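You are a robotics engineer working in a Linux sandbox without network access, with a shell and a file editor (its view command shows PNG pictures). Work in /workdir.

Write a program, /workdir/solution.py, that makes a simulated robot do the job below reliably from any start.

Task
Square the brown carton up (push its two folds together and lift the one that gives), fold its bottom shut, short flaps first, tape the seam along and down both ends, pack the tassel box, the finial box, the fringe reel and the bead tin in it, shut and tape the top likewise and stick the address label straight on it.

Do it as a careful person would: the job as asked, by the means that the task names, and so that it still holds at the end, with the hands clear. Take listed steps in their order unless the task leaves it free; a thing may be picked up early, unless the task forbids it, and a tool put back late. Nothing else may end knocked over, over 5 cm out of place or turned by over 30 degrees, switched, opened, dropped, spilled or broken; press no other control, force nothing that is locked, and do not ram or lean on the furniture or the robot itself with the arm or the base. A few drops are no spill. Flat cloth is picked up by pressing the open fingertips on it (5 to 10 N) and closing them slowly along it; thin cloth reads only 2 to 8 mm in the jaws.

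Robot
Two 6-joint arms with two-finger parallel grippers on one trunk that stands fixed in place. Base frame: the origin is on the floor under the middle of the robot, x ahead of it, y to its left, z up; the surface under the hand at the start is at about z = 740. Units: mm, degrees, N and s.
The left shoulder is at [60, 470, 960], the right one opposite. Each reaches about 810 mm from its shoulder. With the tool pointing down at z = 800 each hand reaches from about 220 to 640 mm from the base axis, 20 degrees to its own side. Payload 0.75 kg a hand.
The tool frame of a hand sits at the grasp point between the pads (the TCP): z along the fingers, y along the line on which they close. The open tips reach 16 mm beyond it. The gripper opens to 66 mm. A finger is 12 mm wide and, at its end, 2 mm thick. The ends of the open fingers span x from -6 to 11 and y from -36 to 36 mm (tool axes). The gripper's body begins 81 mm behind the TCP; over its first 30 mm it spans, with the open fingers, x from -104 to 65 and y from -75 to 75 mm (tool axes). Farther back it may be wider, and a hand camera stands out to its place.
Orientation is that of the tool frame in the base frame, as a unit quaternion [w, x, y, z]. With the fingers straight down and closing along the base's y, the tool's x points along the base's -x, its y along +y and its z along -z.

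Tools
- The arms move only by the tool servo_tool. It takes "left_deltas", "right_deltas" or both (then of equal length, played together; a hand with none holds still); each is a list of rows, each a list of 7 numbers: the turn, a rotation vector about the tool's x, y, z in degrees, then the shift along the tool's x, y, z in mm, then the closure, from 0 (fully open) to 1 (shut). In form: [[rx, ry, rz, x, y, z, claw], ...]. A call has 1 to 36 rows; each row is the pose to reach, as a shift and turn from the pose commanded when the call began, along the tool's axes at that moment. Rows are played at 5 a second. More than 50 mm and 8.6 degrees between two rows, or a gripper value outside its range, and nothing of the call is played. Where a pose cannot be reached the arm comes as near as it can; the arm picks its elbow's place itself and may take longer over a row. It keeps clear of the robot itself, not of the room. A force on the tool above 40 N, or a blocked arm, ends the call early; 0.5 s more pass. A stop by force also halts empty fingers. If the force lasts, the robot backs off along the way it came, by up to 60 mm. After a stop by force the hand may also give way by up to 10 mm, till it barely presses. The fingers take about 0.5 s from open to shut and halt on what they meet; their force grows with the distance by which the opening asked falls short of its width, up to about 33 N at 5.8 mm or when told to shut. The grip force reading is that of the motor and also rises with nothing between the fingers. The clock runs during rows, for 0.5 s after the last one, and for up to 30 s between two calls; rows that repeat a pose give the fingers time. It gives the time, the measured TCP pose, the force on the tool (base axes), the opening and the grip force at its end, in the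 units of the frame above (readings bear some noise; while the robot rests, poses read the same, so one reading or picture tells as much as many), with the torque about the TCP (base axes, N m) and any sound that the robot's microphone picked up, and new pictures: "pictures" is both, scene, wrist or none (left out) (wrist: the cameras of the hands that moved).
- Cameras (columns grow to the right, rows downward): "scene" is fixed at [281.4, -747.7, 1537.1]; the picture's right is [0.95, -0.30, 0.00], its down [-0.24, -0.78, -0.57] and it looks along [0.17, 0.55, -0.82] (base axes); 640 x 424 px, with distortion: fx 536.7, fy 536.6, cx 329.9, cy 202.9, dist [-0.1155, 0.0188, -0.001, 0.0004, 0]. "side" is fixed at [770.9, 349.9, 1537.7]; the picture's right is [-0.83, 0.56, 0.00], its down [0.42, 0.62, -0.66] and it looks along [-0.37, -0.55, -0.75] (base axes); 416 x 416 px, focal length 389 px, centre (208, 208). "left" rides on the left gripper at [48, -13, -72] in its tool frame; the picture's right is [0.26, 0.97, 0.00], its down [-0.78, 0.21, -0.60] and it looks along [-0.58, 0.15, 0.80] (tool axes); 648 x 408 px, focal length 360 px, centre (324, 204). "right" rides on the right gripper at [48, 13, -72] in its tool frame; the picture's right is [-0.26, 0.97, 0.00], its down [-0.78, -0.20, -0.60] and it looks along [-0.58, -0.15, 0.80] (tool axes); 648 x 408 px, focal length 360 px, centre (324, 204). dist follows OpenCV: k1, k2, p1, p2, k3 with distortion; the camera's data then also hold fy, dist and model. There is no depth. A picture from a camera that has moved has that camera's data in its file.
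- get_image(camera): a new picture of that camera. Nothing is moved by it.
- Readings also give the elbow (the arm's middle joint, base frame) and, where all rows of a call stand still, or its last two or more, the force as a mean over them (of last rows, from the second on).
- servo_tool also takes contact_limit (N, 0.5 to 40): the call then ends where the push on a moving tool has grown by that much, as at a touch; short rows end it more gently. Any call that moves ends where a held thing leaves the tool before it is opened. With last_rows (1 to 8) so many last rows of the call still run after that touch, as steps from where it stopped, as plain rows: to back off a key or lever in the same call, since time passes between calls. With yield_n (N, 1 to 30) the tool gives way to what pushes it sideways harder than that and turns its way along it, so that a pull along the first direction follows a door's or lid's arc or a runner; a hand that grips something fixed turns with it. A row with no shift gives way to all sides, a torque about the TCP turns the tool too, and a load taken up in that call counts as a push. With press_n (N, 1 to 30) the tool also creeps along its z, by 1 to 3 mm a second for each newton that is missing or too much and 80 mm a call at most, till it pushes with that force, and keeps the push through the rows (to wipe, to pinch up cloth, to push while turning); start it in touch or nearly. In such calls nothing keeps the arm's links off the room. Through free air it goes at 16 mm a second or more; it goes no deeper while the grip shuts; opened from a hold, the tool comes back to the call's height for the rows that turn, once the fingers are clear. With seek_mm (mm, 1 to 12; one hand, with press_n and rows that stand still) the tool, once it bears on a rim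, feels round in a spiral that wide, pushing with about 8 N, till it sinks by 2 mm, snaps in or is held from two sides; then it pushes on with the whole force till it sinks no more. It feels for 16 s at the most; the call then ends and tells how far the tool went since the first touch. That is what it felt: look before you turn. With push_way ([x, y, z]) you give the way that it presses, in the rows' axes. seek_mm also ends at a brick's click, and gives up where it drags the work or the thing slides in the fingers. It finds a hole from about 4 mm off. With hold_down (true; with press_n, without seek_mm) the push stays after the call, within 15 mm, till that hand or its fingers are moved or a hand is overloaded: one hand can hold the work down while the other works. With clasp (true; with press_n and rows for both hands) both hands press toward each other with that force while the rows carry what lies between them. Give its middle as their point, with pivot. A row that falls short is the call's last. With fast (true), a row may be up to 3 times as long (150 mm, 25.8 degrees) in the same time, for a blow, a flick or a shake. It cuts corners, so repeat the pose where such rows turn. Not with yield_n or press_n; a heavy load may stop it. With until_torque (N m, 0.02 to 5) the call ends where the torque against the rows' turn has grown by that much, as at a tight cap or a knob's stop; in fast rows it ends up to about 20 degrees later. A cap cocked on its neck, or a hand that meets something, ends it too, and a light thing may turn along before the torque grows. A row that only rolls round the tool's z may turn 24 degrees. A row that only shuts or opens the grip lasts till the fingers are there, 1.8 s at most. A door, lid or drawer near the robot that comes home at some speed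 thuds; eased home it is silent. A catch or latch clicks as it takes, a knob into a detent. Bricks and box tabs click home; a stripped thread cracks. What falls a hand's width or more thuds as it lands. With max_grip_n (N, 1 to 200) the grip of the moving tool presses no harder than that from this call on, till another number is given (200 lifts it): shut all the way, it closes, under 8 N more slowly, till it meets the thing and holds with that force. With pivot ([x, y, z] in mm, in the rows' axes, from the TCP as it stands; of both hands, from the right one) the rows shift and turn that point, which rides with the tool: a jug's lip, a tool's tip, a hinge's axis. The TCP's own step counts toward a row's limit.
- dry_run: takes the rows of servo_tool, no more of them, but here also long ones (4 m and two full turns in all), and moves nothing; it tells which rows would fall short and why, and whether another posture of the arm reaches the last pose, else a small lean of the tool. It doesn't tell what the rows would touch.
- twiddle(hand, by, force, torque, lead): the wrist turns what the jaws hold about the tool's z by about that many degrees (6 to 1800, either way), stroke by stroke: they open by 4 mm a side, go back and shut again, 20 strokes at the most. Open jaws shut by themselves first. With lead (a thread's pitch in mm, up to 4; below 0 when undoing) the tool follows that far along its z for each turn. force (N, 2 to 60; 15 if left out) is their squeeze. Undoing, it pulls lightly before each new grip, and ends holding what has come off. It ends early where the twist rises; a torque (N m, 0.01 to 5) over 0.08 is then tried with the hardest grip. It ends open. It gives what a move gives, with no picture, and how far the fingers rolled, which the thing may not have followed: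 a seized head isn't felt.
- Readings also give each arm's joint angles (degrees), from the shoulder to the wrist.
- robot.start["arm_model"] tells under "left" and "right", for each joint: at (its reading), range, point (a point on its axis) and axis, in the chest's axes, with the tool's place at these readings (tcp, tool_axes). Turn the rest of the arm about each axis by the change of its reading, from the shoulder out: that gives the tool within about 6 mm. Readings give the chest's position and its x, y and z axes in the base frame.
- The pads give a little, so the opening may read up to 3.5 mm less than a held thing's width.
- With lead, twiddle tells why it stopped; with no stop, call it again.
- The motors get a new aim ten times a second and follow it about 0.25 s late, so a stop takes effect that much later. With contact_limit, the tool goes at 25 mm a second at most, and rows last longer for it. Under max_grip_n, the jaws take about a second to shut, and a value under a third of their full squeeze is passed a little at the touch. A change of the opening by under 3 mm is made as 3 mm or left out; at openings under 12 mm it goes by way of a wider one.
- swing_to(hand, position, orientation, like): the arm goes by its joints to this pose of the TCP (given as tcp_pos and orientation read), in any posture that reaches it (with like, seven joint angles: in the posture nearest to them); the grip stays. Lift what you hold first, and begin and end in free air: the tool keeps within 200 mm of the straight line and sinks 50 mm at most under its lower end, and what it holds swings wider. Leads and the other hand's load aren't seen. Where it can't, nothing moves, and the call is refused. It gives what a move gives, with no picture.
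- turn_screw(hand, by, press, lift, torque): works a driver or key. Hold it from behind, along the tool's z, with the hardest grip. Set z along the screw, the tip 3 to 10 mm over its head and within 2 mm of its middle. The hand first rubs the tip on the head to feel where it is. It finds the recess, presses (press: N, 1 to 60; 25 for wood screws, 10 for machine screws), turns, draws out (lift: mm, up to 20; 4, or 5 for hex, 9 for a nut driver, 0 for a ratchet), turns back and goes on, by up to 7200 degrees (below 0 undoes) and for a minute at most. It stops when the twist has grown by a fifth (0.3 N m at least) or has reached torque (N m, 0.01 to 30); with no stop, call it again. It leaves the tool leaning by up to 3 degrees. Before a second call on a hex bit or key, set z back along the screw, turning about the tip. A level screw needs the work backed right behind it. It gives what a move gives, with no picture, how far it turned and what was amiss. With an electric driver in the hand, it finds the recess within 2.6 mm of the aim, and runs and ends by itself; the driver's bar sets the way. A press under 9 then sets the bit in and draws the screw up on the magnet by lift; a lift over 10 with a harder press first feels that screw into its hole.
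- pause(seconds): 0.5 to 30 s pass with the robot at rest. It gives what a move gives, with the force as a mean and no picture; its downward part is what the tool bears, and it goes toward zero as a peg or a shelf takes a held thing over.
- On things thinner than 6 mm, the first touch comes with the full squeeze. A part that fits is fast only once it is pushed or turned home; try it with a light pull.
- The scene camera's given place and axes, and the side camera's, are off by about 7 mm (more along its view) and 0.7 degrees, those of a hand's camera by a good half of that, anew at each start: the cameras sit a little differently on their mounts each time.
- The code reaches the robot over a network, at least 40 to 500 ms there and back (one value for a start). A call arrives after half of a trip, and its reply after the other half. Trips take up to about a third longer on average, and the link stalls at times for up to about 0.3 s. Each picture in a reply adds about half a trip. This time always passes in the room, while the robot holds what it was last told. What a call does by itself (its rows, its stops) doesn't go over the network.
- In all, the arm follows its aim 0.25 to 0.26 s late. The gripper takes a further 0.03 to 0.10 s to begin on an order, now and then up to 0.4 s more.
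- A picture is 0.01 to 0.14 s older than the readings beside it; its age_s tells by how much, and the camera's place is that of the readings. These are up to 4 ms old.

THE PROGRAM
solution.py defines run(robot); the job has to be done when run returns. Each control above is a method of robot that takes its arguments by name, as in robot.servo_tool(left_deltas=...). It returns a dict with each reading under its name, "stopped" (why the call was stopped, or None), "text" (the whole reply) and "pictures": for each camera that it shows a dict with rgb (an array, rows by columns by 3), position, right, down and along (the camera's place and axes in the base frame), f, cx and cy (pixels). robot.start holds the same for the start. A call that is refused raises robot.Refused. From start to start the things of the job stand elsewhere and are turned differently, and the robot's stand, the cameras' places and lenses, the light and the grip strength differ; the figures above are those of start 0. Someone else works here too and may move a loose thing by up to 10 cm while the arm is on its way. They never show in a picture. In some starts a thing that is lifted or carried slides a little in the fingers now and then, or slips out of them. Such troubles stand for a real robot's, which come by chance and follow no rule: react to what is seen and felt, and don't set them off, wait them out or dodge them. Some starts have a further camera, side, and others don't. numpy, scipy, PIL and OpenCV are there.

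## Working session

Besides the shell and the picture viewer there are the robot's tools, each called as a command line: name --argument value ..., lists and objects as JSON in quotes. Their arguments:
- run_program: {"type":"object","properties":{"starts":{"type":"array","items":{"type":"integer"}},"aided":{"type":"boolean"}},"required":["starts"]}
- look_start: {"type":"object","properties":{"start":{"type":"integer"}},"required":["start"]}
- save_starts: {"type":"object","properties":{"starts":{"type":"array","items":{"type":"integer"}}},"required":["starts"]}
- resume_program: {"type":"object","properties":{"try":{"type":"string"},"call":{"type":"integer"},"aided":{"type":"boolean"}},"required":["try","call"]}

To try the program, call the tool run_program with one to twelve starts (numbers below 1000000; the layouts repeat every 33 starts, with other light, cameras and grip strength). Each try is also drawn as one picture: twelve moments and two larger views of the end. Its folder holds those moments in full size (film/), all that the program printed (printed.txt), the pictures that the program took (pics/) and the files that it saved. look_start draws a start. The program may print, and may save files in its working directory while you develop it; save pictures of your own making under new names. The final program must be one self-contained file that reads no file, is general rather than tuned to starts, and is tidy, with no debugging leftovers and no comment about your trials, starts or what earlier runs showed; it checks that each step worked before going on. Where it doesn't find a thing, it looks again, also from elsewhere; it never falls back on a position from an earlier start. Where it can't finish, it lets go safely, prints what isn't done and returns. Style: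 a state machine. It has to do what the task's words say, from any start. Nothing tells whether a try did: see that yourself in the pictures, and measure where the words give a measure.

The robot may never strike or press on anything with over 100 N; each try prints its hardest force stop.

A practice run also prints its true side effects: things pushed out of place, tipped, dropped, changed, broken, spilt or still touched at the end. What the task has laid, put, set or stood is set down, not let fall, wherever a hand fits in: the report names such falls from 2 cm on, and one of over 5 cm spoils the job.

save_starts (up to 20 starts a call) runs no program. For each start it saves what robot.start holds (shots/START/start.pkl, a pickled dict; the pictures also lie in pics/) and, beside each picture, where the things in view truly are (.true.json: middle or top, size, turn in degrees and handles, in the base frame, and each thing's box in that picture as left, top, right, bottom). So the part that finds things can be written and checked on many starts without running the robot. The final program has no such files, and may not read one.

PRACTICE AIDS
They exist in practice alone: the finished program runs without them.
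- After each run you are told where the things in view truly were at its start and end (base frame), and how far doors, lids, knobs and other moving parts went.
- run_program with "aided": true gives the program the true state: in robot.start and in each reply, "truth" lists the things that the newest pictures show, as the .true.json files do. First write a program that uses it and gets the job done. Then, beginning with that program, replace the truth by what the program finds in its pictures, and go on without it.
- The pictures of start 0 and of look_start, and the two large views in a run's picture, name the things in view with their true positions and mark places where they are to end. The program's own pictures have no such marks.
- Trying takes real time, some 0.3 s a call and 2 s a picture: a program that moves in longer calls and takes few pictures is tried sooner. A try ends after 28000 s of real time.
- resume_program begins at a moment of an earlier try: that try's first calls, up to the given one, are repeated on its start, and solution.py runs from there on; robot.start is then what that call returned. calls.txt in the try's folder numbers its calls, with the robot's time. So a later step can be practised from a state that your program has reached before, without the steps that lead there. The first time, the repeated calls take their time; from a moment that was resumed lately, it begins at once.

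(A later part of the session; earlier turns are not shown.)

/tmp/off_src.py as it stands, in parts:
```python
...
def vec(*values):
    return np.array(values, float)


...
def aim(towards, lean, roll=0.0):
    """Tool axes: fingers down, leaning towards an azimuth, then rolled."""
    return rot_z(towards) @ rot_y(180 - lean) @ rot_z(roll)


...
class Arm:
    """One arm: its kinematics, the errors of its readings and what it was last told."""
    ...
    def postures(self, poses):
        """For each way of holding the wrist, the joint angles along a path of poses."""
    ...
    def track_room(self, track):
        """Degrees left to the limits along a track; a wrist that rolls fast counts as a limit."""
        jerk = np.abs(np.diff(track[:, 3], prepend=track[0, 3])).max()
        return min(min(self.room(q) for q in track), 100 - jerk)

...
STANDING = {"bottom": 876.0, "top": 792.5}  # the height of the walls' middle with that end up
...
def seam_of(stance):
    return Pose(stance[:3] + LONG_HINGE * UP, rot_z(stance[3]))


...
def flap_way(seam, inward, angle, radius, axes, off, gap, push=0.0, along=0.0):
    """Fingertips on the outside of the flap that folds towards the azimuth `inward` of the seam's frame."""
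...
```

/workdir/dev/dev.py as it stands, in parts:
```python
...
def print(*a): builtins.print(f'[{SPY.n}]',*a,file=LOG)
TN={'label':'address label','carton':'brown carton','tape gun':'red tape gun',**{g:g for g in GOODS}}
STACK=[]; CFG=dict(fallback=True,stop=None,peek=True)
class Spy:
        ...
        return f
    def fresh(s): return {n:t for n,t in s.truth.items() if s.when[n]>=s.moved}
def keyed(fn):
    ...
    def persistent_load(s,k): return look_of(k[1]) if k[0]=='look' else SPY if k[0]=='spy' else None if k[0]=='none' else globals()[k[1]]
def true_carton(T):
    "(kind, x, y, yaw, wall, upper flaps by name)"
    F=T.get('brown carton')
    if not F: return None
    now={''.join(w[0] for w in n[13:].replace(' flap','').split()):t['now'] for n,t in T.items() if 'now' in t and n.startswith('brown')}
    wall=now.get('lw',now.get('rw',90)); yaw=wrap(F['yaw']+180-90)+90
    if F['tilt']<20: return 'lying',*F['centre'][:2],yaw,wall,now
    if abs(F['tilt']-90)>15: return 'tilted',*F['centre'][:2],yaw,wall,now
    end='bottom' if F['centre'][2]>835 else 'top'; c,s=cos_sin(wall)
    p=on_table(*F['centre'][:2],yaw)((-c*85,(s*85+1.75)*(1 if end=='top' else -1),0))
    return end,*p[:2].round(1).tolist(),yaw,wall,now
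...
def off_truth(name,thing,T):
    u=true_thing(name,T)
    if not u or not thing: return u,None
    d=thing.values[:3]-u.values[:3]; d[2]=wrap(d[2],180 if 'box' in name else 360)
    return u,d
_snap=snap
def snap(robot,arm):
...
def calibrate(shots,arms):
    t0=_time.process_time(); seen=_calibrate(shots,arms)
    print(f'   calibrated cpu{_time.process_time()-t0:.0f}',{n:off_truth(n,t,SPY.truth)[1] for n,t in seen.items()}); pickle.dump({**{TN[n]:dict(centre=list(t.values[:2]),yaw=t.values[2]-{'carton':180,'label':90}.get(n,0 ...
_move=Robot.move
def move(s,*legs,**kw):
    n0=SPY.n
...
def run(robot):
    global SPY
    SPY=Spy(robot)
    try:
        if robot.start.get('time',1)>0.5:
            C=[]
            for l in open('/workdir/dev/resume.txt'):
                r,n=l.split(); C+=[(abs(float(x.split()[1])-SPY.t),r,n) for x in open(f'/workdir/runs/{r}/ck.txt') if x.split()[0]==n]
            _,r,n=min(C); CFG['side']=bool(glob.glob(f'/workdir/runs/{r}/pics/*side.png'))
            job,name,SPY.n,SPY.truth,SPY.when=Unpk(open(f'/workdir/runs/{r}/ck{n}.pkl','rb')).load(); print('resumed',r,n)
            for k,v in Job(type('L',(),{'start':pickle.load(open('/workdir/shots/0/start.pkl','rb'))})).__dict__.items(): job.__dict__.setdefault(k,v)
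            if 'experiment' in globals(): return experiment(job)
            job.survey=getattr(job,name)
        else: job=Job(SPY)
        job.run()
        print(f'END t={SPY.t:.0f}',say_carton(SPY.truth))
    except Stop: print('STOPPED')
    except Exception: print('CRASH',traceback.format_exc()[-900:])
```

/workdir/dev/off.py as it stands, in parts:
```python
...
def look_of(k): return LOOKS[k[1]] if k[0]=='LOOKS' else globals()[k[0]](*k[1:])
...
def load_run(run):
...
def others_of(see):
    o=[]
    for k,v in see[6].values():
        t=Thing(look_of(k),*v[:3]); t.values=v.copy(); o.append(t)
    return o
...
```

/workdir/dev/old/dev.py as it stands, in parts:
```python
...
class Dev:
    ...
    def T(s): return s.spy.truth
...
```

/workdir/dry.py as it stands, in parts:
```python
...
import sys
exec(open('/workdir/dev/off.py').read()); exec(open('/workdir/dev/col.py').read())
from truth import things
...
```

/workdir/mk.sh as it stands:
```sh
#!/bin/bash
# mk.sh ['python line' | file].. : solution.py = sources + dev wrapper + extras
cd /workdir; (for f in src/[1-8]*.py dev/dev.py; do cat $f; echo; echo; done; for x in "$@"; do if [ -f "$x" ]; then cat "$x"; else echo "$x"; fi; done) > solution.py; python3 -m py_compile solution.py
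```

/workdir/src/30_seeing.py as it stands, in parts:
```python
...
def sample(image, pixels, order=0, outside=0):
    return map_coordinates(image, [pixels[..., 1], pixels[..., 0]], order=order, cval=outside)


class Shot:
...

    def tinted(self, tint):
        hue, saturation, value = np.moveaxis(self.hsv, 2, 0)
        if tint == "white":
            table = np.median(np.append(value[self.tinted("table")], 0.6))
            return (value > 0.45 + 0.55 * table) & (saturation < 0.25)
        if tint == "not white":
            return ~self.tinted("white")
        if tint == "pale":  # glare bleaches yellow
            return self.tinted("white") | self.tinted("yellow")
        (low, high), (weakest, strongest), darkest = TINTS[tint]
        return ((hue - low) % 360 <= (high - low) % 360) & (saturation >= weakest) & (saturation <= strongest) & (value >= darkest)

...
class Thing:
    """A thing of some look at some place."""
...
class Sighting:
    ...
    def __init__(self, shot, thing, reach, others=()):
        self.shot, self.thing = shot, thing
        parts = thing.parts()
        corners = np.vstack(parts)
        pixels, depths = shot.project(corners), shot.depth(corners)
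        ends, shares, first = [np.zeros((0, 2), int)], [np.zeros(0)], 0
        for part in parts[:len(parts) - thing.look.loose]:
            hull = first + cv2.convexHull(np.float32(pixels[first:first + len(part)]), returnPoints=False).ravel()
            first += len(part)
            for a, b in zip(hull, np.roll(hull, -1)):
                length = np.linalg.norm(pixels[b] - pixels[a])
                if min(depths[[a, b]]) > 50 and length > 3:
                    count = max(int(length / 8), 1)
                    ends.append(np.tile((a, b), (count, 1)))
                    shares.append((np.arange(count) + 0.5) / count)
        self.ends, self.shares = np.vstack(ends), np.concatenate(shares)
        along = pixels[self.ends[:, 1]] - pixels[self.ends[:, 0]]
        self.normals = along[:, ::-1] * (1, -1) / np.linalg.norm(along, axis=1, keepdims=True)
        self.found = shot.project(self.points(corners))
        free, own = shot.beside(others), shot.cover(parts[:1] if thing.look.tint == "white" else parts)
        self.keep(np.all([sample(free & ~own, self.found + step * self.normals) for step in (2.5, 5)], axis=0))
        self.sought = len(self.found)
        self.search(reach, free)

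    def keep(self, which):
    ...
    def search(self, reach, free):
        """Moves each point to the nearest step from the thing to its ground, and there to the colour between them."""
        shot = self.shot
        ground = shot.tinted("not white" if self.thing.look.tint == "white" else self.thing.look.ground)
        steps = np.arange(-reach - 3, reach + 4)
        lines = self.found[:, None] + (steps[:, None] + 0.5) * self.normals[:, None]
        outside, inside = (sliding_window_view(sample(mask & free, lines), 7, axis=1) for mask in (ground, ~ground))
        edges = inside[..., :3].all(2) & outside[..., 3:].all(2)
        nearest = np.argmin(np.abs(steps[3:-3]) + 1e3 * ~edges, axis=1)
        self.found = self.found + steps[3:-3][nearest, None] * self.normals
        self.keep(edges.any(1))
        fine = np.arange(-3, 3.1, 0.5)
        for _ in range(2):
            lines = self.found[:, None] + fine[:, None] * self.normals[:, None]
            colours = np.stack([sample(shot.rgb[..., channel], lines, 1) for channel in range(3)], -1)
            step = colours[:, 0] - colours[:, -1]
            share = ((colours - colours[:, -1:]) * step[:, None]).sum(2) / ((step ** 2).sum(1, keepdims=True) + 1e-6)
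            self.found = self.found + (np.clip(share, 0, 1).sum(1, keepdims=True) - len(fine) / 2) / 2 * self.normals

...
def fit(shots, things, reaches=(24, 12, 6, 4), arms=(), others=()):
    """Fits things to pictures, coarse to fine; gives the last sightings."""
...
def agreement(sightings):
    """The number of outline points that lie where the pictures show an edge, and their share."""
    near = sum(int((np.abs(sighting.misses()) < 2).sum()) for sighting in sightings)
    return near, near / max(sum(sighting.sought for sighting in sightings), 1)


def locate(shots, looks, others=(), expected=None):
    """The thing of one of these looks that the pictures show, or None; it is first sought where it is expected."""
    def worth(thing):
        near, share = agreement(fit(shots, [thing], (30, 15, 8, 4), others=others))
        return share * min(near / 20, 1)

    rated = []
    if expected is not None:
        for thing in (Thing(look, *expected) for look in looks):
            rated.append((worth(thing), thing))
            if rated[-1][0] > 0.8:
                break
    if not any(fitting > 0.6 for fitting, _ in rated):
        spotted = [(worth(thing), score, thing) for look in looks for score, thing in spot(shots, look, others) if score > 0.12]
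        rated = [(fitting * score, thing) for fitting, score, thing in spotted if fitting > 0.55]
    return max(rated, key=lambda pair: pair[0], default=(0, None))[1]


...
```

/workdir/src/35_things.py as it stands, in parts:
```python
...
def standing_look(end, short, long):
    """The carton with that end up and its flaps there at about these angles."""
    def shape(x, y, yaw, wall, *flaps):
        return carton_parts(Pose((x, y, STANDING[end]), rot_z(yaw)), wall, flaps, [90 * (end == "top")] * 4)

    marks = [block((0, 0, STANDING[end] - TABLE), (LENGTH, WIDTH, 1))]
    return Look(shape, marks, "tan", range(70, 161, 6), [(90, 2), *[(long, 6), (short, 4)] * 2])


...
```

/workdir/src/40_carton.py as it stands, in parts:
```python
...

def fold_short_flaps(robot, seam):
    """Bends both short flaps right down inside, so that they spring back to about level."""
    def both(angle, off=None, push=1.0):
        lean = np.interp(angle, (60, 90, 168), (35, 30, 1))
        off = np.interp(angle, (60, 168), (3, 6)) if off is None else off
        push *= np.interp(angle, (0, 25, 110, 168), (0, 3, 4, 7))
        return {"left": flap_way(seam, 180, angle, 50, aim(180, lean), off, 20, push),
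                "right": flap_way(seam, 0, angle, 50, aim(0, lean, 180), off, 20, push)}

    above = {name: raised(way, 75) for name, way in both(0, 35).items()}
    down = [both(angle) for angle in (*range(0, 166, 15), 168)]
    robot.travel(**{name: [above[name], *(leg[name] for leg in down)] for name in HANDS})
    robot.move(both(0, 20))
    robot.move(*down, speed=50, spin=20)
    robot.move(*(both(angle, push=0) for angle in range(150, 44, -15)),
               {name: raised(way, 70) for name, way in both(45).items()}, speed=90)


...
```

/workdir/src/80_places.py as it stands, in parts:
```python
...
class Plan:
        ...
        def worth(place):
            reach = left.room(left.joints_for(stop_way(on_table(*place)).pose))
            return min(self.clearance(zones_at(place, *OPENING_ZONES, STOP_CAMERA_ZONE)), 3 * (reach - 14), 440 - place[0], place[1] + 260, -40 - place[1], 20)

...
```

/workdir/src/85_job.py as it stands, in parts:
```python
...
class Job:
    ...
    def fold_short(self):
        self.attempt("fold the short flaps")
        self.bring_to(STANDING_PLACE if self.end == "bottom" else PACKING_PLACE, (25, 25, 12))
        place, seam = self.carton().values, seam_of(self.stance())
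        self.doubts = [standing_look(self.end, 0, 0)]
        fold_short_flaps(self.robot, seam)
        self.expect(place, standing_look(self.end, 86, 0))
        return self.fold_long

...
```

```bash
cd /workdir; for r in 024 025 027; do echo "---- $r"; awk '/^def run/{f=1} f' runs/${r}_*/solution.py | cut -c1-220; cut -c1-170 runs/${r}_*/printed.txt | grep -v '^==' | tail -14; done
```

```text
---- 024
def run(robot):
    d=Dev(robot,state=(23,113)); r=d.r; L,R=r.left,r.right
    K=lying(Pose((361,-154,0),rot_z(-1)),74); d.mem.update(K=K,th=74)
    o=dict(dy=12,beta=15,flip=1)
    r.move(both(K.shifted(vec(0,0,30)),20,20,out=35),two(K,out=30,**o)); d.pic('side',tag='ready'); d.save()
    r.move(two(K,**o),two(K,push=14,**o),speed=40); d.show(); d.pic('side',tag='clasp'); d.mem['held']=1
    K1=K.shifted(vec(20,70,95))
    r.move(two(K1,push=14,**o),speed=80); d.show(); d.pic('side',tag='lift'); d.save()
    def Kt(t): return Pose(K1.p+t*vec(15,0,0),rot_y(90*t)@K.R)
    r.move(*[two(Kt(t),push=14,**o) for t in np.linspace(0,1,7)[1:]],spin=30); d.show(); d.pic('side','scene',tag='turned'); d.save()
    K2=Pose((*Kt(1).p[:2],TABLE+136),Kt(1).R)
    r.move(two(K2,push=14,**o),speed=40); d.show(); d.pic('side',tag='down'); d.mem.update(K=K2,held=0,th=90)
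    r.move(two(K2,out=30,**o),speed=40); d.pic('side','scene',tag='off'); d.save()


[115] ready F [361.0, -154.0, 742.0] -91.0 0 in [316.0, -153.0, 828.0] -91.0 bb=0 bt=0 bw=106 fb=0 ft=0 lb=0 lt=-0 lw=74 rb=0 rt=0 rw=74
[116]  l tip [371.3 -50.9 836. ] err [8.3 5.  2.2] [-0.3 -0.1  1. ] F [-6.9 19.5  8.7] gap 65.6 j [ 50  51 102 -25 -65 -80]
[116]  r tip [ 358.7 -301.3  834.2] err [ 0.1 -2.3  0.3] [ 0.3 -0.1 -0.4] F [  3.3 -10.5   3.5] gap 66.0 j [ -9  45 139  96  89 -93]
[117] clasp F [363.0, -174.0, 742.0] -93.0 0 in [316.0, -153.0, 828.0] -91.0 bb=0 bt=0 bw=90 fb=0 lb=0 lt=-0 lw=90 rb=0 rt=0 rw=90
[118]  l tip [387.2  16.9 925.4] err [ 4.3  2.7 -3.3] [0.2 0.2 0.6] F [ 6.3  1.8 -8.9] gap 65.6 j [ 41  32 116 -37 -63 -72]
[118]  r tip [ 381.8 -233.9  928.9] err [ 3.2 -4.9  0. ] [ 0.2  0.1 -0.7] F [ -2.9 -10.3  -6.6] gap 66.0 j [  7  23 141 112  82 -74]
[119] lift F [382.0, -107.0, 834.0] -91.0 1 in [338.0, -105.0, 920.0] -91.0 bb=0 bt=0 bw=91 fb=0 lb=0 lt=-0 lw=89 rb=0 rt=0 rw=89
[120]  l tip [408.8  17.5 911.5] err [ 1.2  3.3 -3.1] [ 0.2 -0.1  0.2] F [-9.7 15.2  1.8] gap 66.0 j [ 34  33 102 -73 -54  43]
[120]  r tip [ 411.1 -233.5  919.4] err [ 3.3 -4.6  0.4] [ 0.3  0.1 -0.7] F [-7.9 -9.1  3.1] gap 66.0 j [  5  22 122  84  73  39]
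[122] turned F [316.0, -107.0, 916.0] -89.0 91 in [403.0, -104.0, 960.0] -89.0 bb=0 bt=0 bw=91 lb=0 lt=-0 lw=89 rb=0 rt=0 rw=89
[123]  l tip [409.4  16.5 875.7] err [1.9 2.4 1.8] [-0.3 -0.1 -0.2] F [-8.6 16.2  5.8] gap 66.0 j [ 34  39 101 -70 -57  37]
[123]  r tip [ 412.7 -233.8  880.5] err [ 4.8 -4.9  2.2] [ 0.6 -0.3 -0.9] F [ -5.6 -11.5   4.3] gap 66.0 j [  5  28 122  86  72  31]
[124] down F [317.0, -107.0, 878.0] -89.0 90 in [404.0, -105.0, 922.0] -89.0 bb=0 bt=0 bw=92 lb=0 lt=-0 lw=88 rb=0 rt=0 rw=88
[127] off F [314.0, -106.0, 876.0] -90.0 90 in [401.0, -105.0, 921.0] -90.0 bb=0 bw=91 lb=0 lt=-0 lw=89 rb=0 rt=0 rw=89
---- 025
def run(robot):
    d=Dev(robot,state=(24,127)); r=d.r; L,R=r.left,r.right
    S=Pose((401,-106,927),rot_z(90)); d.mem.update(K=Pose((401,-106,876),d.mem['K'].R),S=S)
    def sh(a,**k): return {'left':fold_tip(S,180,a,**k),'right':fold_tip(S,0,a,**k)}
    r.move(sh(0,off=40),sh(0,off=8)); d.pic('side',tag='ready'); d.save(); d.mem['held']=1
    a0=0
    for a1 in (45,90,125):
        r.move(*[sh(a,off=3) for a in np.linspace(a0,a1,int((a1-a0)/15)+1)],speed=50); d.show(); d.pic('side',tag=f'at{a1}')
        r.move(*[sh(a,off=3) for a in np.linspace(a1,0,int(a1/15)+1)],sh(0,off=10),speed=80); d.pic('side',tag=f'off{a1}'); d.save()


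[129] ready F [314.0, -106.0, 876.0] -90.0 90 in [401.0, -105.0, 921.0] -90.0 bb=0 bw=91 fb=0 lb=0 lt=-0 lw=89 rb=0 rt=0 rw=89
[130]  l tip [414.5  -9.2 968.5] err [13.2 11.   2.1] [ 0.2 -0.4  1.3] F [-8.1 15.9  0.1] gap 66.0 j [  45   30   68 -151  -57  125]
[130]  r tip [ 406.9 -201.2  965.3] err [ 5.8 -9.4 -1.1] [-0.6 -0.1 -0.7] F [-7.5 -9.5  0.9] gap 66.0 j [ 24   6 106  36  57 -82]
[131] at45 F [315.0, -106.0, 876.0] -89.0 90 in [401.0, -104.0, 921.0] -89.0 bb=0 bw=91 fb=0 lb=34 lt=-0 lw=89 rb=37 rt=0 rw=89
[133] off45 F [309.0, -106.0, 876.0] -87.0 90 in [396.0, -102.0, 921.0] -87.0 bb=0 bw=93 fb=0 lb=14 lt=-0 lw=87 rb=16 rt=0 rw=87
[134]  l tip [411.6 -33.6 937. ] err [10.4  7.5  7.4] [-0.5 -0.3  1. ] F [-0.4  6.1  6.2] gap 66.0 j [  47   35   66 -150  -53  125]
[134]  r tip [ 407.1 -177.   933.2] err [ 5.9 -6.   3.7] [-0.  -0.5 -0.8] F [ 2.7 -3.7  9. ] gap 66.0 j [ 27  10 107  39  50 -84]
[135] at90 F [312.0, -106.0, 876.0] -87.0 90 in [399.0, -102.0, 921.0] -87.0 bb=-2 bw=92 fb=-2 lb=84 lt=-0 lw=88 rb=88 rt=0 rw=88
[137] off90 F [305.0, -107.0, 876.0] -86.0 90 in [392.0, -101.0, 921.0] -86.0 bb=-2 bw=94 fb=-2 lb=42 lt=-0 lw=86 rb=44 rt=0 rw=86
[138]  l tip [413.6 -41.4 933.6] err [11.9 -5.8 36.2] [-3.7 -3.5 -0. ] F [ 7.2 -7.2 20.7] gap 66.0 j [  47   34   70 -147  -47  120]
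[138]  r tip [ 400.7 -171.4  901.3] err [-0.3  5.7  4.5] [ 0.6 -0.5  0.7] F [1.9 3.6 6.3] gap 66.0 j [ 28  13 110  43  46 -90]
[139] at125 F [313.0, -111.0, 876.0] -87.0 90 in [400.0, -106.0, 921.0] -87.0 bb=-0 bw=91 fb=-2 lb=90 lt=-0 lw=89 rb=121 rt=0 rw=89
[141] off125 F [307.0, -111.0, 876.0] -86.0 90 in [393.0, -105.0, 921.0] -86.0 bb=-1 bw=92 fb=-2 lb=48 lt=-0 lw=88 rb=63 rt=0 rw=88
---- 027
def run(robot):
    d=Dev(robot,state=(25,141)); r=d.r; L,R=r.left,r.right
    S=Pose((393,-105,927),rot_z(94)); d.mem.update(K=Pose((393,-105,876),rot_z(4)@d.mem['K'].R),S=S,held=0,fl={'lb':170,'rb':170})
    def one(az,a):
        return fold_tip(S,az,a,r=50,lean=np.interp(a,(60,90,170),(35,30,0)),off=np.interp(a,(60,170),(3,6)),push=np.interp(a,(55,110,170),(0,7,11)),gap=20)
    def sh(a): return {'left':fold_tip(S,180,min(a,100),r=50,lean=45,off=3,gap=20,push=np.interp(a,(50,100),(0,7))),'right':one(0,a)}
    r.move(sh(30))
    for aa in ((45,60,75,90,105,120,135),(150,165)):
        r.move(*[sh(a) for a in aa],speed=50,spin=20); d.show(); d.pic('side',tag=f'at{aa[-1]}')
    r.move(*[sh(a) for a in range(150,29,-15)],speed=80); d.pic('side',tag='off'); d.save()


[143]  l tip [386.6 -36.4 918.9] err [-1.5 -0.9 -1.8] [ 0.2 -0.1 -0.2] F [ 0.2 -1.   6.8] gap 21.8 j [  48   30   84 -133  -36  111]
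[143]  r tip [ 397.9 -187.   889.4] err [-0.5 -3.4 -4.2] [-0.6  0.2 -0. ] F [-7.4 -3.6  1.2] gap 20.5 j [ 36  16 100  12  56 -64]
[144] at135 F [311.0, -113.0, 876.0] -87.0 90 in [398.0, -109.0, 921.0] -87.0 bb=-1 bw=91 fb=-2 lb=108 lt=-0 lw=89 rb=137 rt=0 rw=89
[145]  l tip [386.6 -36.4 918.9] err [-1.5 -0.9 -1.8] [ 0.2 -0.1 -0.2] F [ 0.4 -1.7  6.8] gap 21.8 j [  48   30   84 -133  -36  111]
[145]  r tip [ 400.4 -209.8  873.3] err [ 0.7 -6.8 -3.9] [-1.1  0.3 -0.3] F [-6.8 -2.5  0.6] gap 20.5 j [ 38  19  98   0  61 -56]
[146] at165 F [311.0, -113.0, 876.0] -87.0 90 in [398.0, -109.0, 921.0] -87.0 bb=-1 bw=91 fb=-2 lb=109 lt=-0 lw=89 rb=167 rt=0 rw=89
[148] off F [311.0, -112.0, 876.0] -87.0 90 in [398.0, -107.0, 921.0] -87.0 bb=-1 bw=92 fb=-2 lb=62 lt=-0 lw=88 rb=88 rt=0 rw=88
```

```bash
cd /workdir
python3 - <<'EOF'
import re
p='src/30_seeing.py'; s=open(p).read()
s=s.replace('''        self.sought = len(self.found)
        self.search(reach, free)
''','''        self.search(reach, free)
''')
s=s.replace('''        """Moves each point to the nearest step from the thing to its ground, and there to the colour between them."""
        shot = self.shot
''','''        """Moves each point to the nearest step from the thing to its ground, and there to the colour between them.

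        A point at an edge before some other background neither counts for the thing nor against it.
        """
        shot = self.shot
''')
s=s.replace('''        nearest = np.argmin(np.abs(steps[3:-3]) + 1e3 * ~edges, axis=1)
''','''        nearest = np.argmin(np.abs(steps[3:-3]) + 1e3 * ~edges, axis=1)
        within, beyond = (shot.colours(self.found + step * self.normals) for step in (-3, 3))
        plain = np.linalg.norm(within - beyond, axis=1) < 0.12 * np.linalg.norm(within, axis=1)
        self.sought = np.sum(edges.any(1) | plain | outside[:, reach].any(1))
''')
s=s.replace('''            colours = np.stack([sample(shot.rgb[..., channel], lines, 1) for channel in range(3)], -1)
''','''            colours = shot.colours(lines)
''')
s=s.replace('''    def tinted(self, tint):
''','''    def colours(self, pixels):
        return np.stack([sample(self.rgb[..., channel], pixels, 1) for channel in range(3)], -1)

    def tinted(self, tint):
''')
open(p,'w').write(s)
p='src/35_things.py'; s=open(p).read()
s=s.replace("[(90, 2), *[(long, 6)","[(90, 6), *[(long, 6)")
open(p,'w').write(s)
EOF
cat > dev/seetest.py <<'EOF'
# seetest.py RUNPREFIX [name] [from] [to]: replays the recorded looks
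exec(open('/workdir/dev/off.py').read())
_d=open('/workdir/dev/dev.py').read(); exec(_d[_d.index('def true_carton'):_d.index('_snap=snap')])
name=sys.argv[2] if len(sys.argv)>2 else 'carton'; a,b=(map(int,sys.argv[3:5]) if len(sys.argv)>4 else (0,999))
for d in sorted(glob.glob(f'/workdir/runs/{sys.argv[1]}*')):
    run=d.split('/')[-1]; S,sees=load_run(run)
    for see in sees:
        if see[2]!=name or not a<=see[1]<=b: continue
        shots=[S[n] for n in see[3]]; T={}
        for sh in shots: T.update(sh.truth)
        c=true_carton(T) if name=='carton' else None
        if c and c[0]!='lying' and c[4]<80 and '-r' not in sys.argv: continue
        o=[]
        for k in see[4]:
            th=Thing(look_of(k),*see[5][:3]); n,sh=agreement(fit(shots,[th],(30,15,8,4),others=others_of(see))); u,dd=off_truth(name,th,T)
            o.append(f'{k[1:]} {n} {sh:.2f} {dd} {th.values[3:].round()}')
        print(run[4:],see[1],c and (c[0],round(c[4])),' | '.join(o).replace('. ',' ').replace('  ',' '))
EOF
python3 dev/seetest.py 060
```

```text
start0 59 ('lying', 2) (2.0, 1) 169 0.80 [0.1 3.2 0.8] [3.]
start0 67 ('lying', 2) (2.0, 1) 135 0.75 [0.1 1.8 0.4] [2.]
start0 78 ('lying', 20) (20, 8) 118 0.92 [-0.4 3.3 0.6] [20.] | (4, 8) 115 0.88 [-0.4 3.4 0.6] [20.]
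start0 90 ('lying', 72) (74, 10) 86 0.84 [0.3 4.1 0.5] [72.] | (45, 10) 85 0.83 [0.3 4.1 0.5] [72.] | (20, 10) 31 0.21 [-5.4 4.9 -0.1] [20.]
start0 102 ('bottom', 88) ('bottom', 0, 0) 86 0.92 [-1.5 2.8 -0.3] [90 -1 0 2 0.] | (74, 10) 47 0.39 [-34.3 -8.3  2.8] [66.]
start11 59 ('lying', 2) (2.0, 1) 159 0.88 [-0.6 2.5 -0.9] [3.]
start11 70 ('lying', 20) (20, 8) 129 0.83 [-2.5 1.9 -0.6] [20.] | (4, 8) 131 0.86 [-2.5 2 -0.6] [19.]
start11 82 ('lying', 72) (74, 10) 84 0.82 [-2.1 2.9 -0.1] [72.] | (45, 10) 86 0.83 [-2.1 2.9 -0 ] [72.] | (20, 10) 36 0.23 [-9.1 4.2 -1.3] [25.]
start11 94 ('bottom', 88) ('bottom', 0, 0) 88 0.94 [-2.3 3.4 -0.5] [91 -1 0 2 0.] | (74, 10) 48 0.36 [-35.7 -9.2  2.8] [73.]
start18 50 ('lying', 2) (2.0, 1) 133 0.75 [-3.5 -4.5 -0.7] [2.]
start18 61 ('lying', 20) (20, 8) 109 0.84 [-4.9 -2.5 -0.2] [21.] | (4, 8) 108 0.85 [-4.9 -2.5 -0.1] [21.]
start18 73 ('lying', 72) (74, 10) 102 0.88 [-3.8 -1.8 0.1] [73.] | (45, 10) 80 0.49 [ 6.5 -2  0.1] [61.] | (20, 10) 29 0.20 [12.4 -2.3 -0.4] [24.]
start18 85 ('bottom', 88) ('bottom', 0, 0) 100 0.93 [-3.7 -0.3 -0.3] [93 -0 0 1 0.] | (74, 10) 43 0.39 [-38.6 -14.6  2.3] [73.]
start19 53 ('lying', 19) (20, 8) 130 0.95 [ 4.1 10.2 0.5] [19.] | (4, 8) 130 0.94 [ 4.1 10.2 0.5] [19.]
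start19 65 ('lying', 74) (74, 10) 104 0.91 [ 3 10.2 0.4] [74.] | (45, 10) 90 0.73 [ 3.4 10.3 0.3] [73.] | (20, 10) 39 0.29 [ 2.8 11.7 -0.4] [56.]
start19 77 ('bottom', 86) ('bottom', 0, 0) 84 0.77 [ 0.5 6.5 -1.2] [94 -1 0 4 0.] | (74, 10) 47 0.38 [-34.5 -6.6  0.9] [68.]
start2 59 ('lying', 2) (2.0, 1) 190 0.93 [ 2.7 -3.1 -0.1] [2.]
start2 67 ('lying', 2) (2.0, 1) 139 0.92 [ 3.2 -3.3 0 ] [2.]
start2 78 ('lying', 18) (20, 8) 118 0.87 [ 2.7 -2.6 -0.4] [18.] | (4, 8) 118 0.88 [ 2.7 -2.6 -0.4] [18.]
start2 90 ('lying', 72) (74, 10) 105 0.94 [ 3.2 -2.3 -0.5] [73.] | (45, 10) 105 0.91 [ 3.2 -2.3 -0.5] [73.] | (20, 10) 40 0.25 [ 2.7 -0.5 -0.9] [15.]
start2 98 ('bottom', 85) ('bottom', 0, 0) 113 0.82 [ 3.4 -2 -0 ] [94 1 1 -4 0.] | (74, 10) 43 0.34 [11.9 1 -5.3] [77.]
start5 59 ('lying', 2) (2.0, 1) 143 0.82 [ 0.3 -1.6 -0.8] [3.]
start5 67 ('lying', 2) (2.0, 1) 143 0.84 [ 0.8 -1.1 -0.1] [2.]
start5 89 ('lying', 20) (20, 8) 97 0.86 [ 0.1 -1.5 0.3] [21.] | (4, 8) 98 0.87 [ 0.1 -1.4 0.3] [21.]
start5 101 ('lying', 74) (74, 10) 95 0.79 [ 1.6 -1.6 0.4] [75.] | (45, 10) 36 0.23 [22.9 -3 -0.3] [54.] | (20, 10) 30 0.21 [ 6.9 -1.4 -0.3] [22.]
start5 113 ('bottom', 89) ('bottom', 0, 0) 72 0.83 [ 1.8 -2.5 -0.6] [90 -0 0 10 -1.] | (74, 10) 44 0.35 [-33.3 -13.8  2.1] [73.]
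```

```bash
cd /workdir; python3 - <<'EOF'
p='src/30_seeing.py'; s=open(p).read()
a=s.index("    rated = []\n    if expected is not None:"); b=s.index("    if not any(fitting > 0.6")
s=s[:a]+"    hoped = [] if expected is None else [Thing(look, *expected) for look in looks]\n    rated = [(worth(thing), thing) for thing in hoped]\n"+s[b:]
open(p,'w').write(s)
p='dev/dev.py'; s=open(p).read()
s=s.replace("CFG=dict(fallback=True","CFG=dict(fallback=False")
s=s.replace("d=thing.values[:3]-u.values[:3]; d[2]","d=thing.values[:3]-u.values[:3]-(T.get('gauge') or {}).get('d',0); d[2]")
s=s.replace("def fresh(s): return {n:t for n,t in s.truth.items() if s.when[n]>=s.moved}","def fresh(s): return {n:t for n,t in s.truth.items() if s.when.get(n,1e9)>=s.moved}")
s=s.replace("open('truth0.pkl','wb')); return seen","open('truth0.pkl','wb'))\n    if 'brown carton' in SPY.truth: SPY.truth['gauge']=dict(d=off_truth('carton',seen['carton'],SPY.truth)[1])\n    return seen")
open(p,'w').write(s)
EOF
cat dry.py | head -80; cat dryall.sh; cat src/80_places.py
```

```text
# dry.py [starts..] : the whole job offline, kinematic, with the truth for vision; prints the least clearances of each step
import sys
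exec(open('/workdir/dev/off.py').read()); exec(open('/workdir/dev/col.py').read())
from truth import things
TABLES=pickle.load(open('/workdir/dev/tables.pkl','rb'))
def layout(s):
    T=things(s)
    for f in sorted(glob.glob(f'/workdir/runs/*_start{s}/survey.pkl'))[-1:]: T={**T,**pickle.load(open(f,'rb'))[1]}
    for f in sorted(glob.glob(f'/workdir/runs/*_start{s}/truth0.pkl'))[-1:]: T={**T,**pickle.load(open(f,'rb'))}
    L={n:vec(*T[t]['centre'][:2],wrap(T[t]['yaw']+{'carton':180,'label':90}.get(n,0))) for n,t in TN.items() if t in T}
    L.setdefault('carton',vec(L['label'][0]-100,L['label'][1]-250,90))
    L.setdefault('tape gun',vec(*on_table(*L['carton'])((-400,-30,0))[:2],5))
    return L
LIMIT=8; VERBOSE='-v' in sys.argv
def dry(s):
    g=globals(); L=layout(s); job=Job(FakeLink(s)); r=job.robot; d=Dry(r); g['D']=d; d.scene=job.scene; out=[]
    g['snap']=lambda *a:None
    g['calibrate']=lambda *a:{n:Thing(LOOKS[n],*v) for n,v in L.items()}
    def table(*a):
        if s in TABLES: return TABLES[s]
        P=np.array(list(L.values())); x=max(185,min(290,P[1:,0].min()-45)); return (MAP[...,0]>x)&(MAP[...,1]<max(P[:,1].max()+130,300))
    g['table_in']=table
    job.scene.see=lambda name,shots,looks=None:True
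    def watch(fn,skip=(),grip=None):
        meth=fn in('hover','pick','put'); f=ORIG.setdefault(fn,getattr(Hold,fn) if meth else g[fn])
        def w(*a,**k):
            old=d.skip; nm=a[0].name if meth else a[1] if fn=='stow' else ''; d.skip=set(skip)|{nm}
            if fn=='pick': d.grip=GOODS[nm][1]
            if fn=='take_gun': d.grip=22
            f0=len(d.frames)
            try: res=f(*a,**k)
            finally:
                t=d.take(LIMIT); d.skip=old
                if t or VERBOSE: out.append(f'{fn} {nm[:4]}@{f0}-{len(d.frames)} {t}')
            if fn=='take_gun': d.gun=res[0]
            if fn in('put','stow','return_gun'): d.grip=None
            if fn=='put': parks.append((nm[:4],a[0].arm.name[0],int(a[0].lean),*a[1].p[:2].round().astype(int).tolist()))
            if fn=='drag_carton': parks.append(('drag',*np.round(a[2]).astype(int).tolist()))
            return res
        setattr(Hold,fn,w) if meth else g.__setitem__(fn,w)
    parks=[]
    for fn in ('look_from','hover','pick','put','hover_over_gun','return_gun'): watch(fn)
    for fn in ('drag_carton','start_folds','square_carton','turn_carton','slide_carton','fold_short_flaps','fold_long_flaps','tape_seam','stow','stick_label'): watch(fn,['carton'])
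    watch('take_gun',['tape gun']); watch('take_label',['label'])
    job.recover=lambda:(_ for _ in ()).throw(SystemExit)
    t0=time.time()
    try: job.run()
    except SystemExit: pass
    p=job.plan
    print(f'#{s} {"" if d.rows>2500 else "INCOMPLETE"} {d.rows/5:.0f}s {d.calls}c cpu{time.time()-t0:.0f} open',p.opening.round(),'E',p.closing[:2],'turn',p.turning[:2],parks)
    for o in out: print('     ',o)
    sys.stdout.flush(); return job,d
ORIG={}
if __name__=='__main__':
    A=sys.argv[1:]; idx=[int(a[1:]) for a in A if a[0]=='@']
    for s in [int(a) for a in A if a.isdigit()]: job,d=dry(s)
    if idx: draw([d.frames[i] for i in idx])
#!/bin/bash
cd /workdir; (python3 dry.py 0 1 2 3 4 5 6 7 8 9 10 11 > /tmp/d1.txt 2>&1 &  python3 dry.py 12 13 14 15 16 17 18 19 20 21 22 > /tmp/d2.txt 2>&1; wait); cat /tmp/d1.txt /tmp/d2.txt | sed "s/[(),']//g; s/ l 15//g; s/  */ /g" | cut -c1-200
# ---------------------------------------------------------------- where the work is done
# A place is x, y and yaw. A zone is a patch of the table in the frame of a place.

STANDING_PLACE = vec(368, -82, 105)  # near enough for the left hand to bend a short flap in
PACKING_PLACE = vec(360, -72, 122)  # near enough for it to reach the floor


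def zone(x, y, length, width):
    return block((x, y, 0), (length, width, 0))


FOOT = zone(0, 0, LENGTH + 2 * CARD, WIDTH + 2 * CARD)
FLAT_FOOT = zone((LENGTH - FLAT_LENGTH) / 2, 0, FLAT_LENGTH, 2 * (LONG_HINGE + FLAP))
OPENING_ZONES = (FLAT_FOOT, zone(145, 0, 50, 272), zone(200, 10, 165, 80), zone(-315, 0, 50, 40))
STOP_CAMERA_ZONE = zone(195, -55, 50, 100)
TURNING_ZONES = (zone(0, 0, 247, 250), zone(0, 0, 600, 110))
CLOSING_ZONES = (FOOT, zone(195, -118, 110, 90), zone(-195, 118, 110, 90))
PACKING_ZONE = zone(0, 0, 247 + 110, 177 + 110)


def area(*outlines):
    """The cells of the map that lie within convex outlines."""
    return covered(MAP.shape[:2], [(points[:, :2] - MAP[0, 0, :2]) / CELL for points in outlines])


def zones_at(place, *zones):
    return [on_table(*place)(patch) for patch in zones]


def swept(patch, places):
    """The outlines that a zone sweeps on its way from place to place."""
    return [np.vstack([on_table(*place)(patch) for place in np.linspace(a, b, 4)]) for a, b in zip(places, places[1:])]


def room_round(taken):
    """How far each cell lies from those that are taken; below 0 within them."""
    outside, inside = (cv2.distanceTransform(np.uint8(mask), cv2.DIST_L2, 5) for mask in (~taken, taken))
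    return CELL * (outside - inside)


def table_in(shots, things):
    """The cells of the map that belong to the table's top."""
    _, share = tint_maps(shots, TABLE, ("table",), things)
    patches = cv2.morphologyEx(np.uint8(share > 0.6), cv2.MORPH_OPEN, np.ones((7, 7), np.uint8))
    _, labels = cv2.connectedComponents(patches)
    sizes = np.bincount(labels.ravel())
    return area(MAP[(labels > 0) & (sizes[labels] > sizes[1:].max() / 5)])


class Plan:
    """Places for the carton that keep it and the hands off the things that stay."""

    def __init__(self, scene):
        self.scene = scene
        edges = [scene.robot.things[name].distance(MAP.reshape(-1, 3) + (TABLE + 70) * UP) < 0 for name in ("platform", "leaflet")]
        standing = area(*scene["label"].parts(), *scene["tape gun"].parts())
        self.room = room_round(standing | np.any(edges, axis=0).reshape(standing.shape))
        self.closing = self.choose((392, -160, 131), (380, 392, 404), range(-180, -134, 5), CLOSING_ZONES)
        self.turning = self.choose((388, -150, 100), (368, 378, 388, 400), range(-240, -89, 10), TURNING_ZONES)
        self.opening = scene["carton"].values[:3].copy()
        self.drag = []

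    def clearance(self, outlines):
        return self.room[area(*outlines)].min()

    def choose(self, wish, xs, ys, zones):
        return max((vec(x, y, wish[2]) for x, y in product(xs, ys)),
                   key=lambda place: min(self.clearance(zones_at(place, *zones)), 20) - np.linalg.norm(place - wish) / 12)

    def choose_opening(self):
        """Where the flat carton is squared up, and the stops on its way there."""
        def worth(place):
            reach = left.room(left.joints_for(stop_way(on_table(*place)).pose))
            return min(self.clearance(zones_at(place, *OPENING_ZONES, STOP_CAMERA_ZONE)), 3 * (reach - 14), 440 - place[0], place[1] + 260, -40 - place[1], 20)

        left, now = self.scene.robot.left, self.scene["carton"].values[:3].copy()
        best = max((vec(x, y, now[2]) for x, y in product(range(370, 421, 10), range(-250, -49, 10))),
                   key=lambda place: worth(place) - np.linalg.norm(place - now) / 100)
        self.opening, self.drag = now, []
        if worth(now) < worth(best) - 12:
            corners = (best, vec(best[0], *now[1:]), vec(now[0], *best[1:]))
            corner = max(corners, key=lambda corner: min(self.clearance(swept(FLAT_FOOT, (now, corner, best))), 10))
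            self.opening, self.drag = best, [corner[:2], best[:2]]

    def claimed(self):
        """The cells that the carton and the hands on it will need."""
        return area(*swept(FLAT_FOOT, (self.scene["carton"].values[:3], *(vec(*stop, self.opening[2]) for stop in self.drag))),
                    *zones_at(self.opening, *OPENING_ZONES), *zones_at(self.turning, *TURNING_ZONES[1:]),
                    *swept(FOOT, (self.opening, STANDING_PLACE, self.closing, self.turning, PACKING_PLACE, self.closing)),
                    *zones_at(PACKING_PLACE, PACKING_ZONE))

    def in_the_way(self):
        """The goods that lie where the work will be, from left to right."""
        claimed = self.claimed()
        names = [name for name in GOODS if name in self.scene.things and claimed[area(*self.scene[name].parts())].any()]
        return sorted(names, key=lambda name: -self.scene[name].values[1])

    def parking(self, name, table, arm):
        """A free place for a good within the left hand's easy reach, with room for the fingers on either side."""
        robot, (length, width, _) = self.scene.robot, GOODS[name]
        things = area(*(part for thing in self.scene.others(name) for part in thing.parts()))
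        rooms = [room_round(things) - 12, room_round(~table) - 5, self.room - 25]
        if arm is robot.left:
            rooms.append(room_round(self.claimed()) + 5)
        near, far, off = (np.linalg.norm(MAP[..., :2] - point[:2], axis=2)
                          for point in (robot.left.shoulder, arm.shoulder, self.scene[name].values))
        options = []
        for yaw in range(-90, 90, 15):
            foot = covered((49, 49), [on_table(0, 0, yaw)(zone(0, 0, *size))[:, :2] / CELL + 24
                                      for size in ((0.9 * length, width), (20, width + 25))])
            worth = np.min([cv2.erode(np.float32(np.min(rooms, axis=0)), np.uint8(foot)), near - 230, 570 - near, 590 - far], axis=0)
            _, most, _, (column, row) = cv2.minMaxLoc(np.minimum(worth, 15) - off / 60)
            askew = abs(wrap(yaw - azimuth(MAP[row, column] - arm.shoulder), 180))
            options.append((most - askew / 20, vec(*MAP[row, column, :2], yaw)))
        return max(options, key=lambda option: option[0])[1]
```

```bash
cd /workdir; cat > /tmp/a.py <<'EOF'
exec(open('/workdir/dev/off.py').read())
np.set_printoptions(precision=0)
for place,end in (((368,-82,105),'bottom'),((380,-95,100),'bottom'),((360,-72,122),'top')):
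    seam=seam_of(vec(*place[:2],STANDING[end],place[2],0))
    for name,inw,rolls in (('left',180,(0,180)),('right',0,(180,0))):
        a=Arm(name); a.goal=np.zeros(6)
        for roll in rolls:
            angs=(0,15,30,45,60,75,90,120,150,168)
            poses=[flap_way(seam,inw,an,50,aim(inw,np.interp(an,(0,45,60,90,168),(78,38,35,30,1)),roll),3,20).pose for an in angs]
            for t in a.postures(poses):
                if a.track_room(t)>-5: print(place,name,roll,round(a.track_room(t)),'j4',t[:,3],'j5',t[:,4])
EOF
python3 /tmp/a.py; cat dev/x1.py; cat dev/resume.txt
```

```text
(368, -82, 105) left 0 -5 j4 [ -44.  -70. -124. -158. -162. -164. -166. -173. -178. -180.] j5 [-44. -26. -23. -37. -40. -42. -44. -57. -69. -77.]
(368, -82, 105) left 0 23 j4 [136. 110.  56.  22.  18.  16.  14.   7.   2.   0.] j5 [44. 26. 23. 37. 40. 42. 44. 57. 69. 77.]
(368, -82, 105) left 180 -5 j4 [ -44.  -70. -124. -158. -162. -164. -166. -173. -178. -180.] j5 [-44. -26. -23. -37. -40. -42. -44. -57. -69. -77.]
(368, -82, 105) left 180 12 j4 [136. 110.  56.  22.  18.  16.  14.   7.   2.   0.] j5 [44. 26. 23. 37. 40. 42. 44. 57. 69. 77.]
(368, -82, 105) right 180 39 j4 [77. 67. 55. 41. 38. 35. 33. 20.  8.  1.] j5 [87. 78. 71. 67. 66. 64. 62. 61. 63. 65.]
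(368, -82, 105) right 180 -4 j4 [-103. -113. -125. -139. -142. -145. -147. -160. -172. -179.] j5 [-87. -78. -71. -67. -66. -64. -62. -61. -63. -65.]
(368, -82, 105) right 0 39 j4 [77. 67. 55. 41. 38. 35. 33. 20.  8.  1.] j5 [87. 78. 71. 67. 66. 64. 62. 61. 63. 65.]
(368, -82, 105) right 0 -4 j4 [-103. -113. -125. -139. -142. -145. -147. -160. -172. -179.] j5 [-87. -78. -71. -67. -66. -64. -62. -61. -63. -65.]
(380, -95, 100) left 0 -5 j4 [ -56.  -82. -124. -153. -158. -160. -163. -171. -177. -180.] j5 [-47. -32. -30. -42. -45. -47. -49. -61. -74. -81.]
(380, -95, 100) left 0 26 j4 [124.  98.  56.  27.  22.  20.  17.   9.   3.   0.] j5 [47. 32. 30. 42. 45. 47. 49. 61. 74. 81.]
(380, -95, 100) left 180 -5 j4 [ -56.  -82. -124. -153. -158. -160. -163. -171. -177. -180.] j5 [-47. -32. -30. -42. -45. -47. -49. -61. -74. -81.]
(380, -95, 100) left 180 18 j4 [124.  98.  56.  27.  22.  20.  17.   9.   3.   0.] j5 [47. 32. 30. 42. 45. 47. 49. 61. 74. 81.]
(380, -95, 100) right 180 41 j4 [79. 69. 57. 41. 38. 36. 33. 20.  8.  1.] j5 [85. 75. 68. 65. 63. 61. 60. 59. 62. 64.]
(380, -95, 100) right 180 -4 j4 [-101. -111. -123. -139. -142. -144. -147. -160. -172. -179.] j5 [-85. -75. -68. -65. -63. -61. -60. -59. -62. -64.]
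(380, -95, 100) right 0 41 j4 [79. 69. 57. 41. 38. 36. 33. 20.  8.  1.] j5 [85. 75. 68. 65. 63. 61. 60. 59. 62. 64.]
(380, -95, 100) right 0 -4 j4 [-101. -111. -123. -139. -142. -144. -147. -160. -172. -179.] j5 [-85. -75. -68. -65. -63. -61. -60. -59. -62. -64.]
(360, -72, 122) left 0 28 j4 [  8.  11.  34. -10.  -7.  -6.  -5.  -2.  -1.  -0.] j5 [-56. -31.  -7.  17.  21.  24.  27.  41.  54.  62.]
(360, -72, 122) right 180 24 j4 [69. 61. 51. 40. 38. 36. 34. 22.  9.  1.] j5 [97. 87. 79. 71. 69. 66. 64. 59. 57. 57.]
(360, -72, 122) right 180 -4 j4 [-111. -119. -129. -140. -142. -144. -146. -158. -171. -179.] j5 [-97. -87. -79. -71. -69. -66. -64. -59. -57. -57.]
(360, -72, 122) right 0 24 j4 [69. 61. 51. 40. 38. 36. 34. 22.  9.  1.] j5 [97. 87. 79. 71. 69. 66. 64. 59. 57. 57.]
(360, -72, 122) right 0 -4 j4 [-111. -119. -129. -140. -142. -144. -146. -158. -171. -179.] j5 [-97. -87. -79. -71. -69. -66. -64. -59. -57. -57.]
def experiment(job):
    r=job.robot; L,R=r.left,r.right
    def wall():
        SPY.get_image(camera='side'); c=true_carton(SPY.truth); print('wall',c[4],'z',SPY.truth['brown carton']['centre'][2],'FR',R.force,'FL',L.force,'tips',L.pose((0,0,TIP)),R.pose((0,0,TIP))); return c
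    def attempt(rl,rroll,rgap,rz,Ps,top):
        c=wall(); place=on_table(c[1]-3.5,c[2]-2.5,c[3]); print('TRY',rl,rroll,rgap,rz,Ps,top)
        def left(out=0,h=0,p=0,down=0): return Way(tip_at(place((122+out,0,3+h)),aim(place.yaw+180,38,-90)),0,-p*place.R[:,0]-down*UP)
        def right(out=0,h=0,p=0,phi=0):
            ax=aim(0,rl,rroll); tip=vec(120,0,3.5)+rot_y(phi)@vec(-412-out,0,rz-3.5+h)
            return Way(place@tip_at(tip+rgap/2*np.sign(ax[2,1])*ax[:,1]*(rroll!=0),ax),rgap,p*place.R@rot_y(phi)[:,0])
        r.travel(left=[left(20,60),left()],right=[right(15,60),right(),right(phi=top)])
        r.move({'left':left(11,16),'right':right(12,16),'speed':90},{'left':left(6),'right':right(14)},{'left':left(0),'right':right(12)},{'left':left(0,0,0,12),'rows':3},{'right':right(-6)},speed=40)
        for P in Ps:
            r.move({'left':left(0,0,0.6*P,12),'right':right(p=P),'rows':4},{'rows':1},may_stop=True)
            for f in np.linspace(0,top,5)[1:]:
                r.move({'right':right(p=P,phi=f)},speed=40,may_stop=True)
                c=wall()
                if c[4]>6: break
            if c[4]>6: break
            r.move({'right':right(p=P)},speed=50,may_stop=True)
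        else: r.move({'left':left(0,0,0,5),'right':right()},speed=50)
        r.move({'left':Way(L.pose.shifted(place.R@vec(5,0,20))),'right':Way(R.pose.shifted(place.R@vec(-70,0,-10 if c[4]>6 else 10))),'speed':50},{'left':left(30,80),'right':right(30,130)})
        return wall()[4]>5
    for v in VARIANTS:
        if attempt(*v): break
VARIANTS=[(3,90,0,4,(40,50,60,68),16)]
055_start18 50
```

```bash
cd /workdir; python3 - <<'EOF'
p='src/40_carton.py'; s=open(p).read()
s=s.replace('''def fold_short_flaps(robot, seam):
    """Bends both short flaps right down inside, so that they spring back to about level."""
    def both(angle, off=None, push=1.0):
        lean = np.interp(angle, (60, 90, 168), (35, 30, 1))
''','''def fold_short_flaps(robot, seam, limp):
    """Bends both short flaps right down inside, so that they spring back to about level.

    A limp carton would shear away between slippery fingers, so these then start square to the flaps, on their rubber.
    """
    def both(angle, off=None, push=1.0):
        lean = np.interp(angle, (0, 45, 90, 168), (78 if limp else 35, 35, 30, 1))
''')
open(p,'w').write(s)
p='src/85_job.py'; s=open(p).read()
s=s.replace("fold_short_flaps(self.robot, seam)","fold_short_flaps(self.robot, seam, self.end == \"bottom\")")
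open(p,'w').write(s)
p='dev/dev.py'; s=open(p).read()
s=s.replace("            job.survey=getattr(job,name)","            if CFG.get('relook'): job.doubts=job.doubts or [job.scene['carton'].look]\n            job.survey=getattr(job,CFG.get('state',name))")
open(p,'w').write(s)
EOF
echo "060_start18 85" > dev/resume.txt; ./mk.sh "CFG.update(relook=1,stop=('check_tape','bottom'))"
```

```text
(no output)
```

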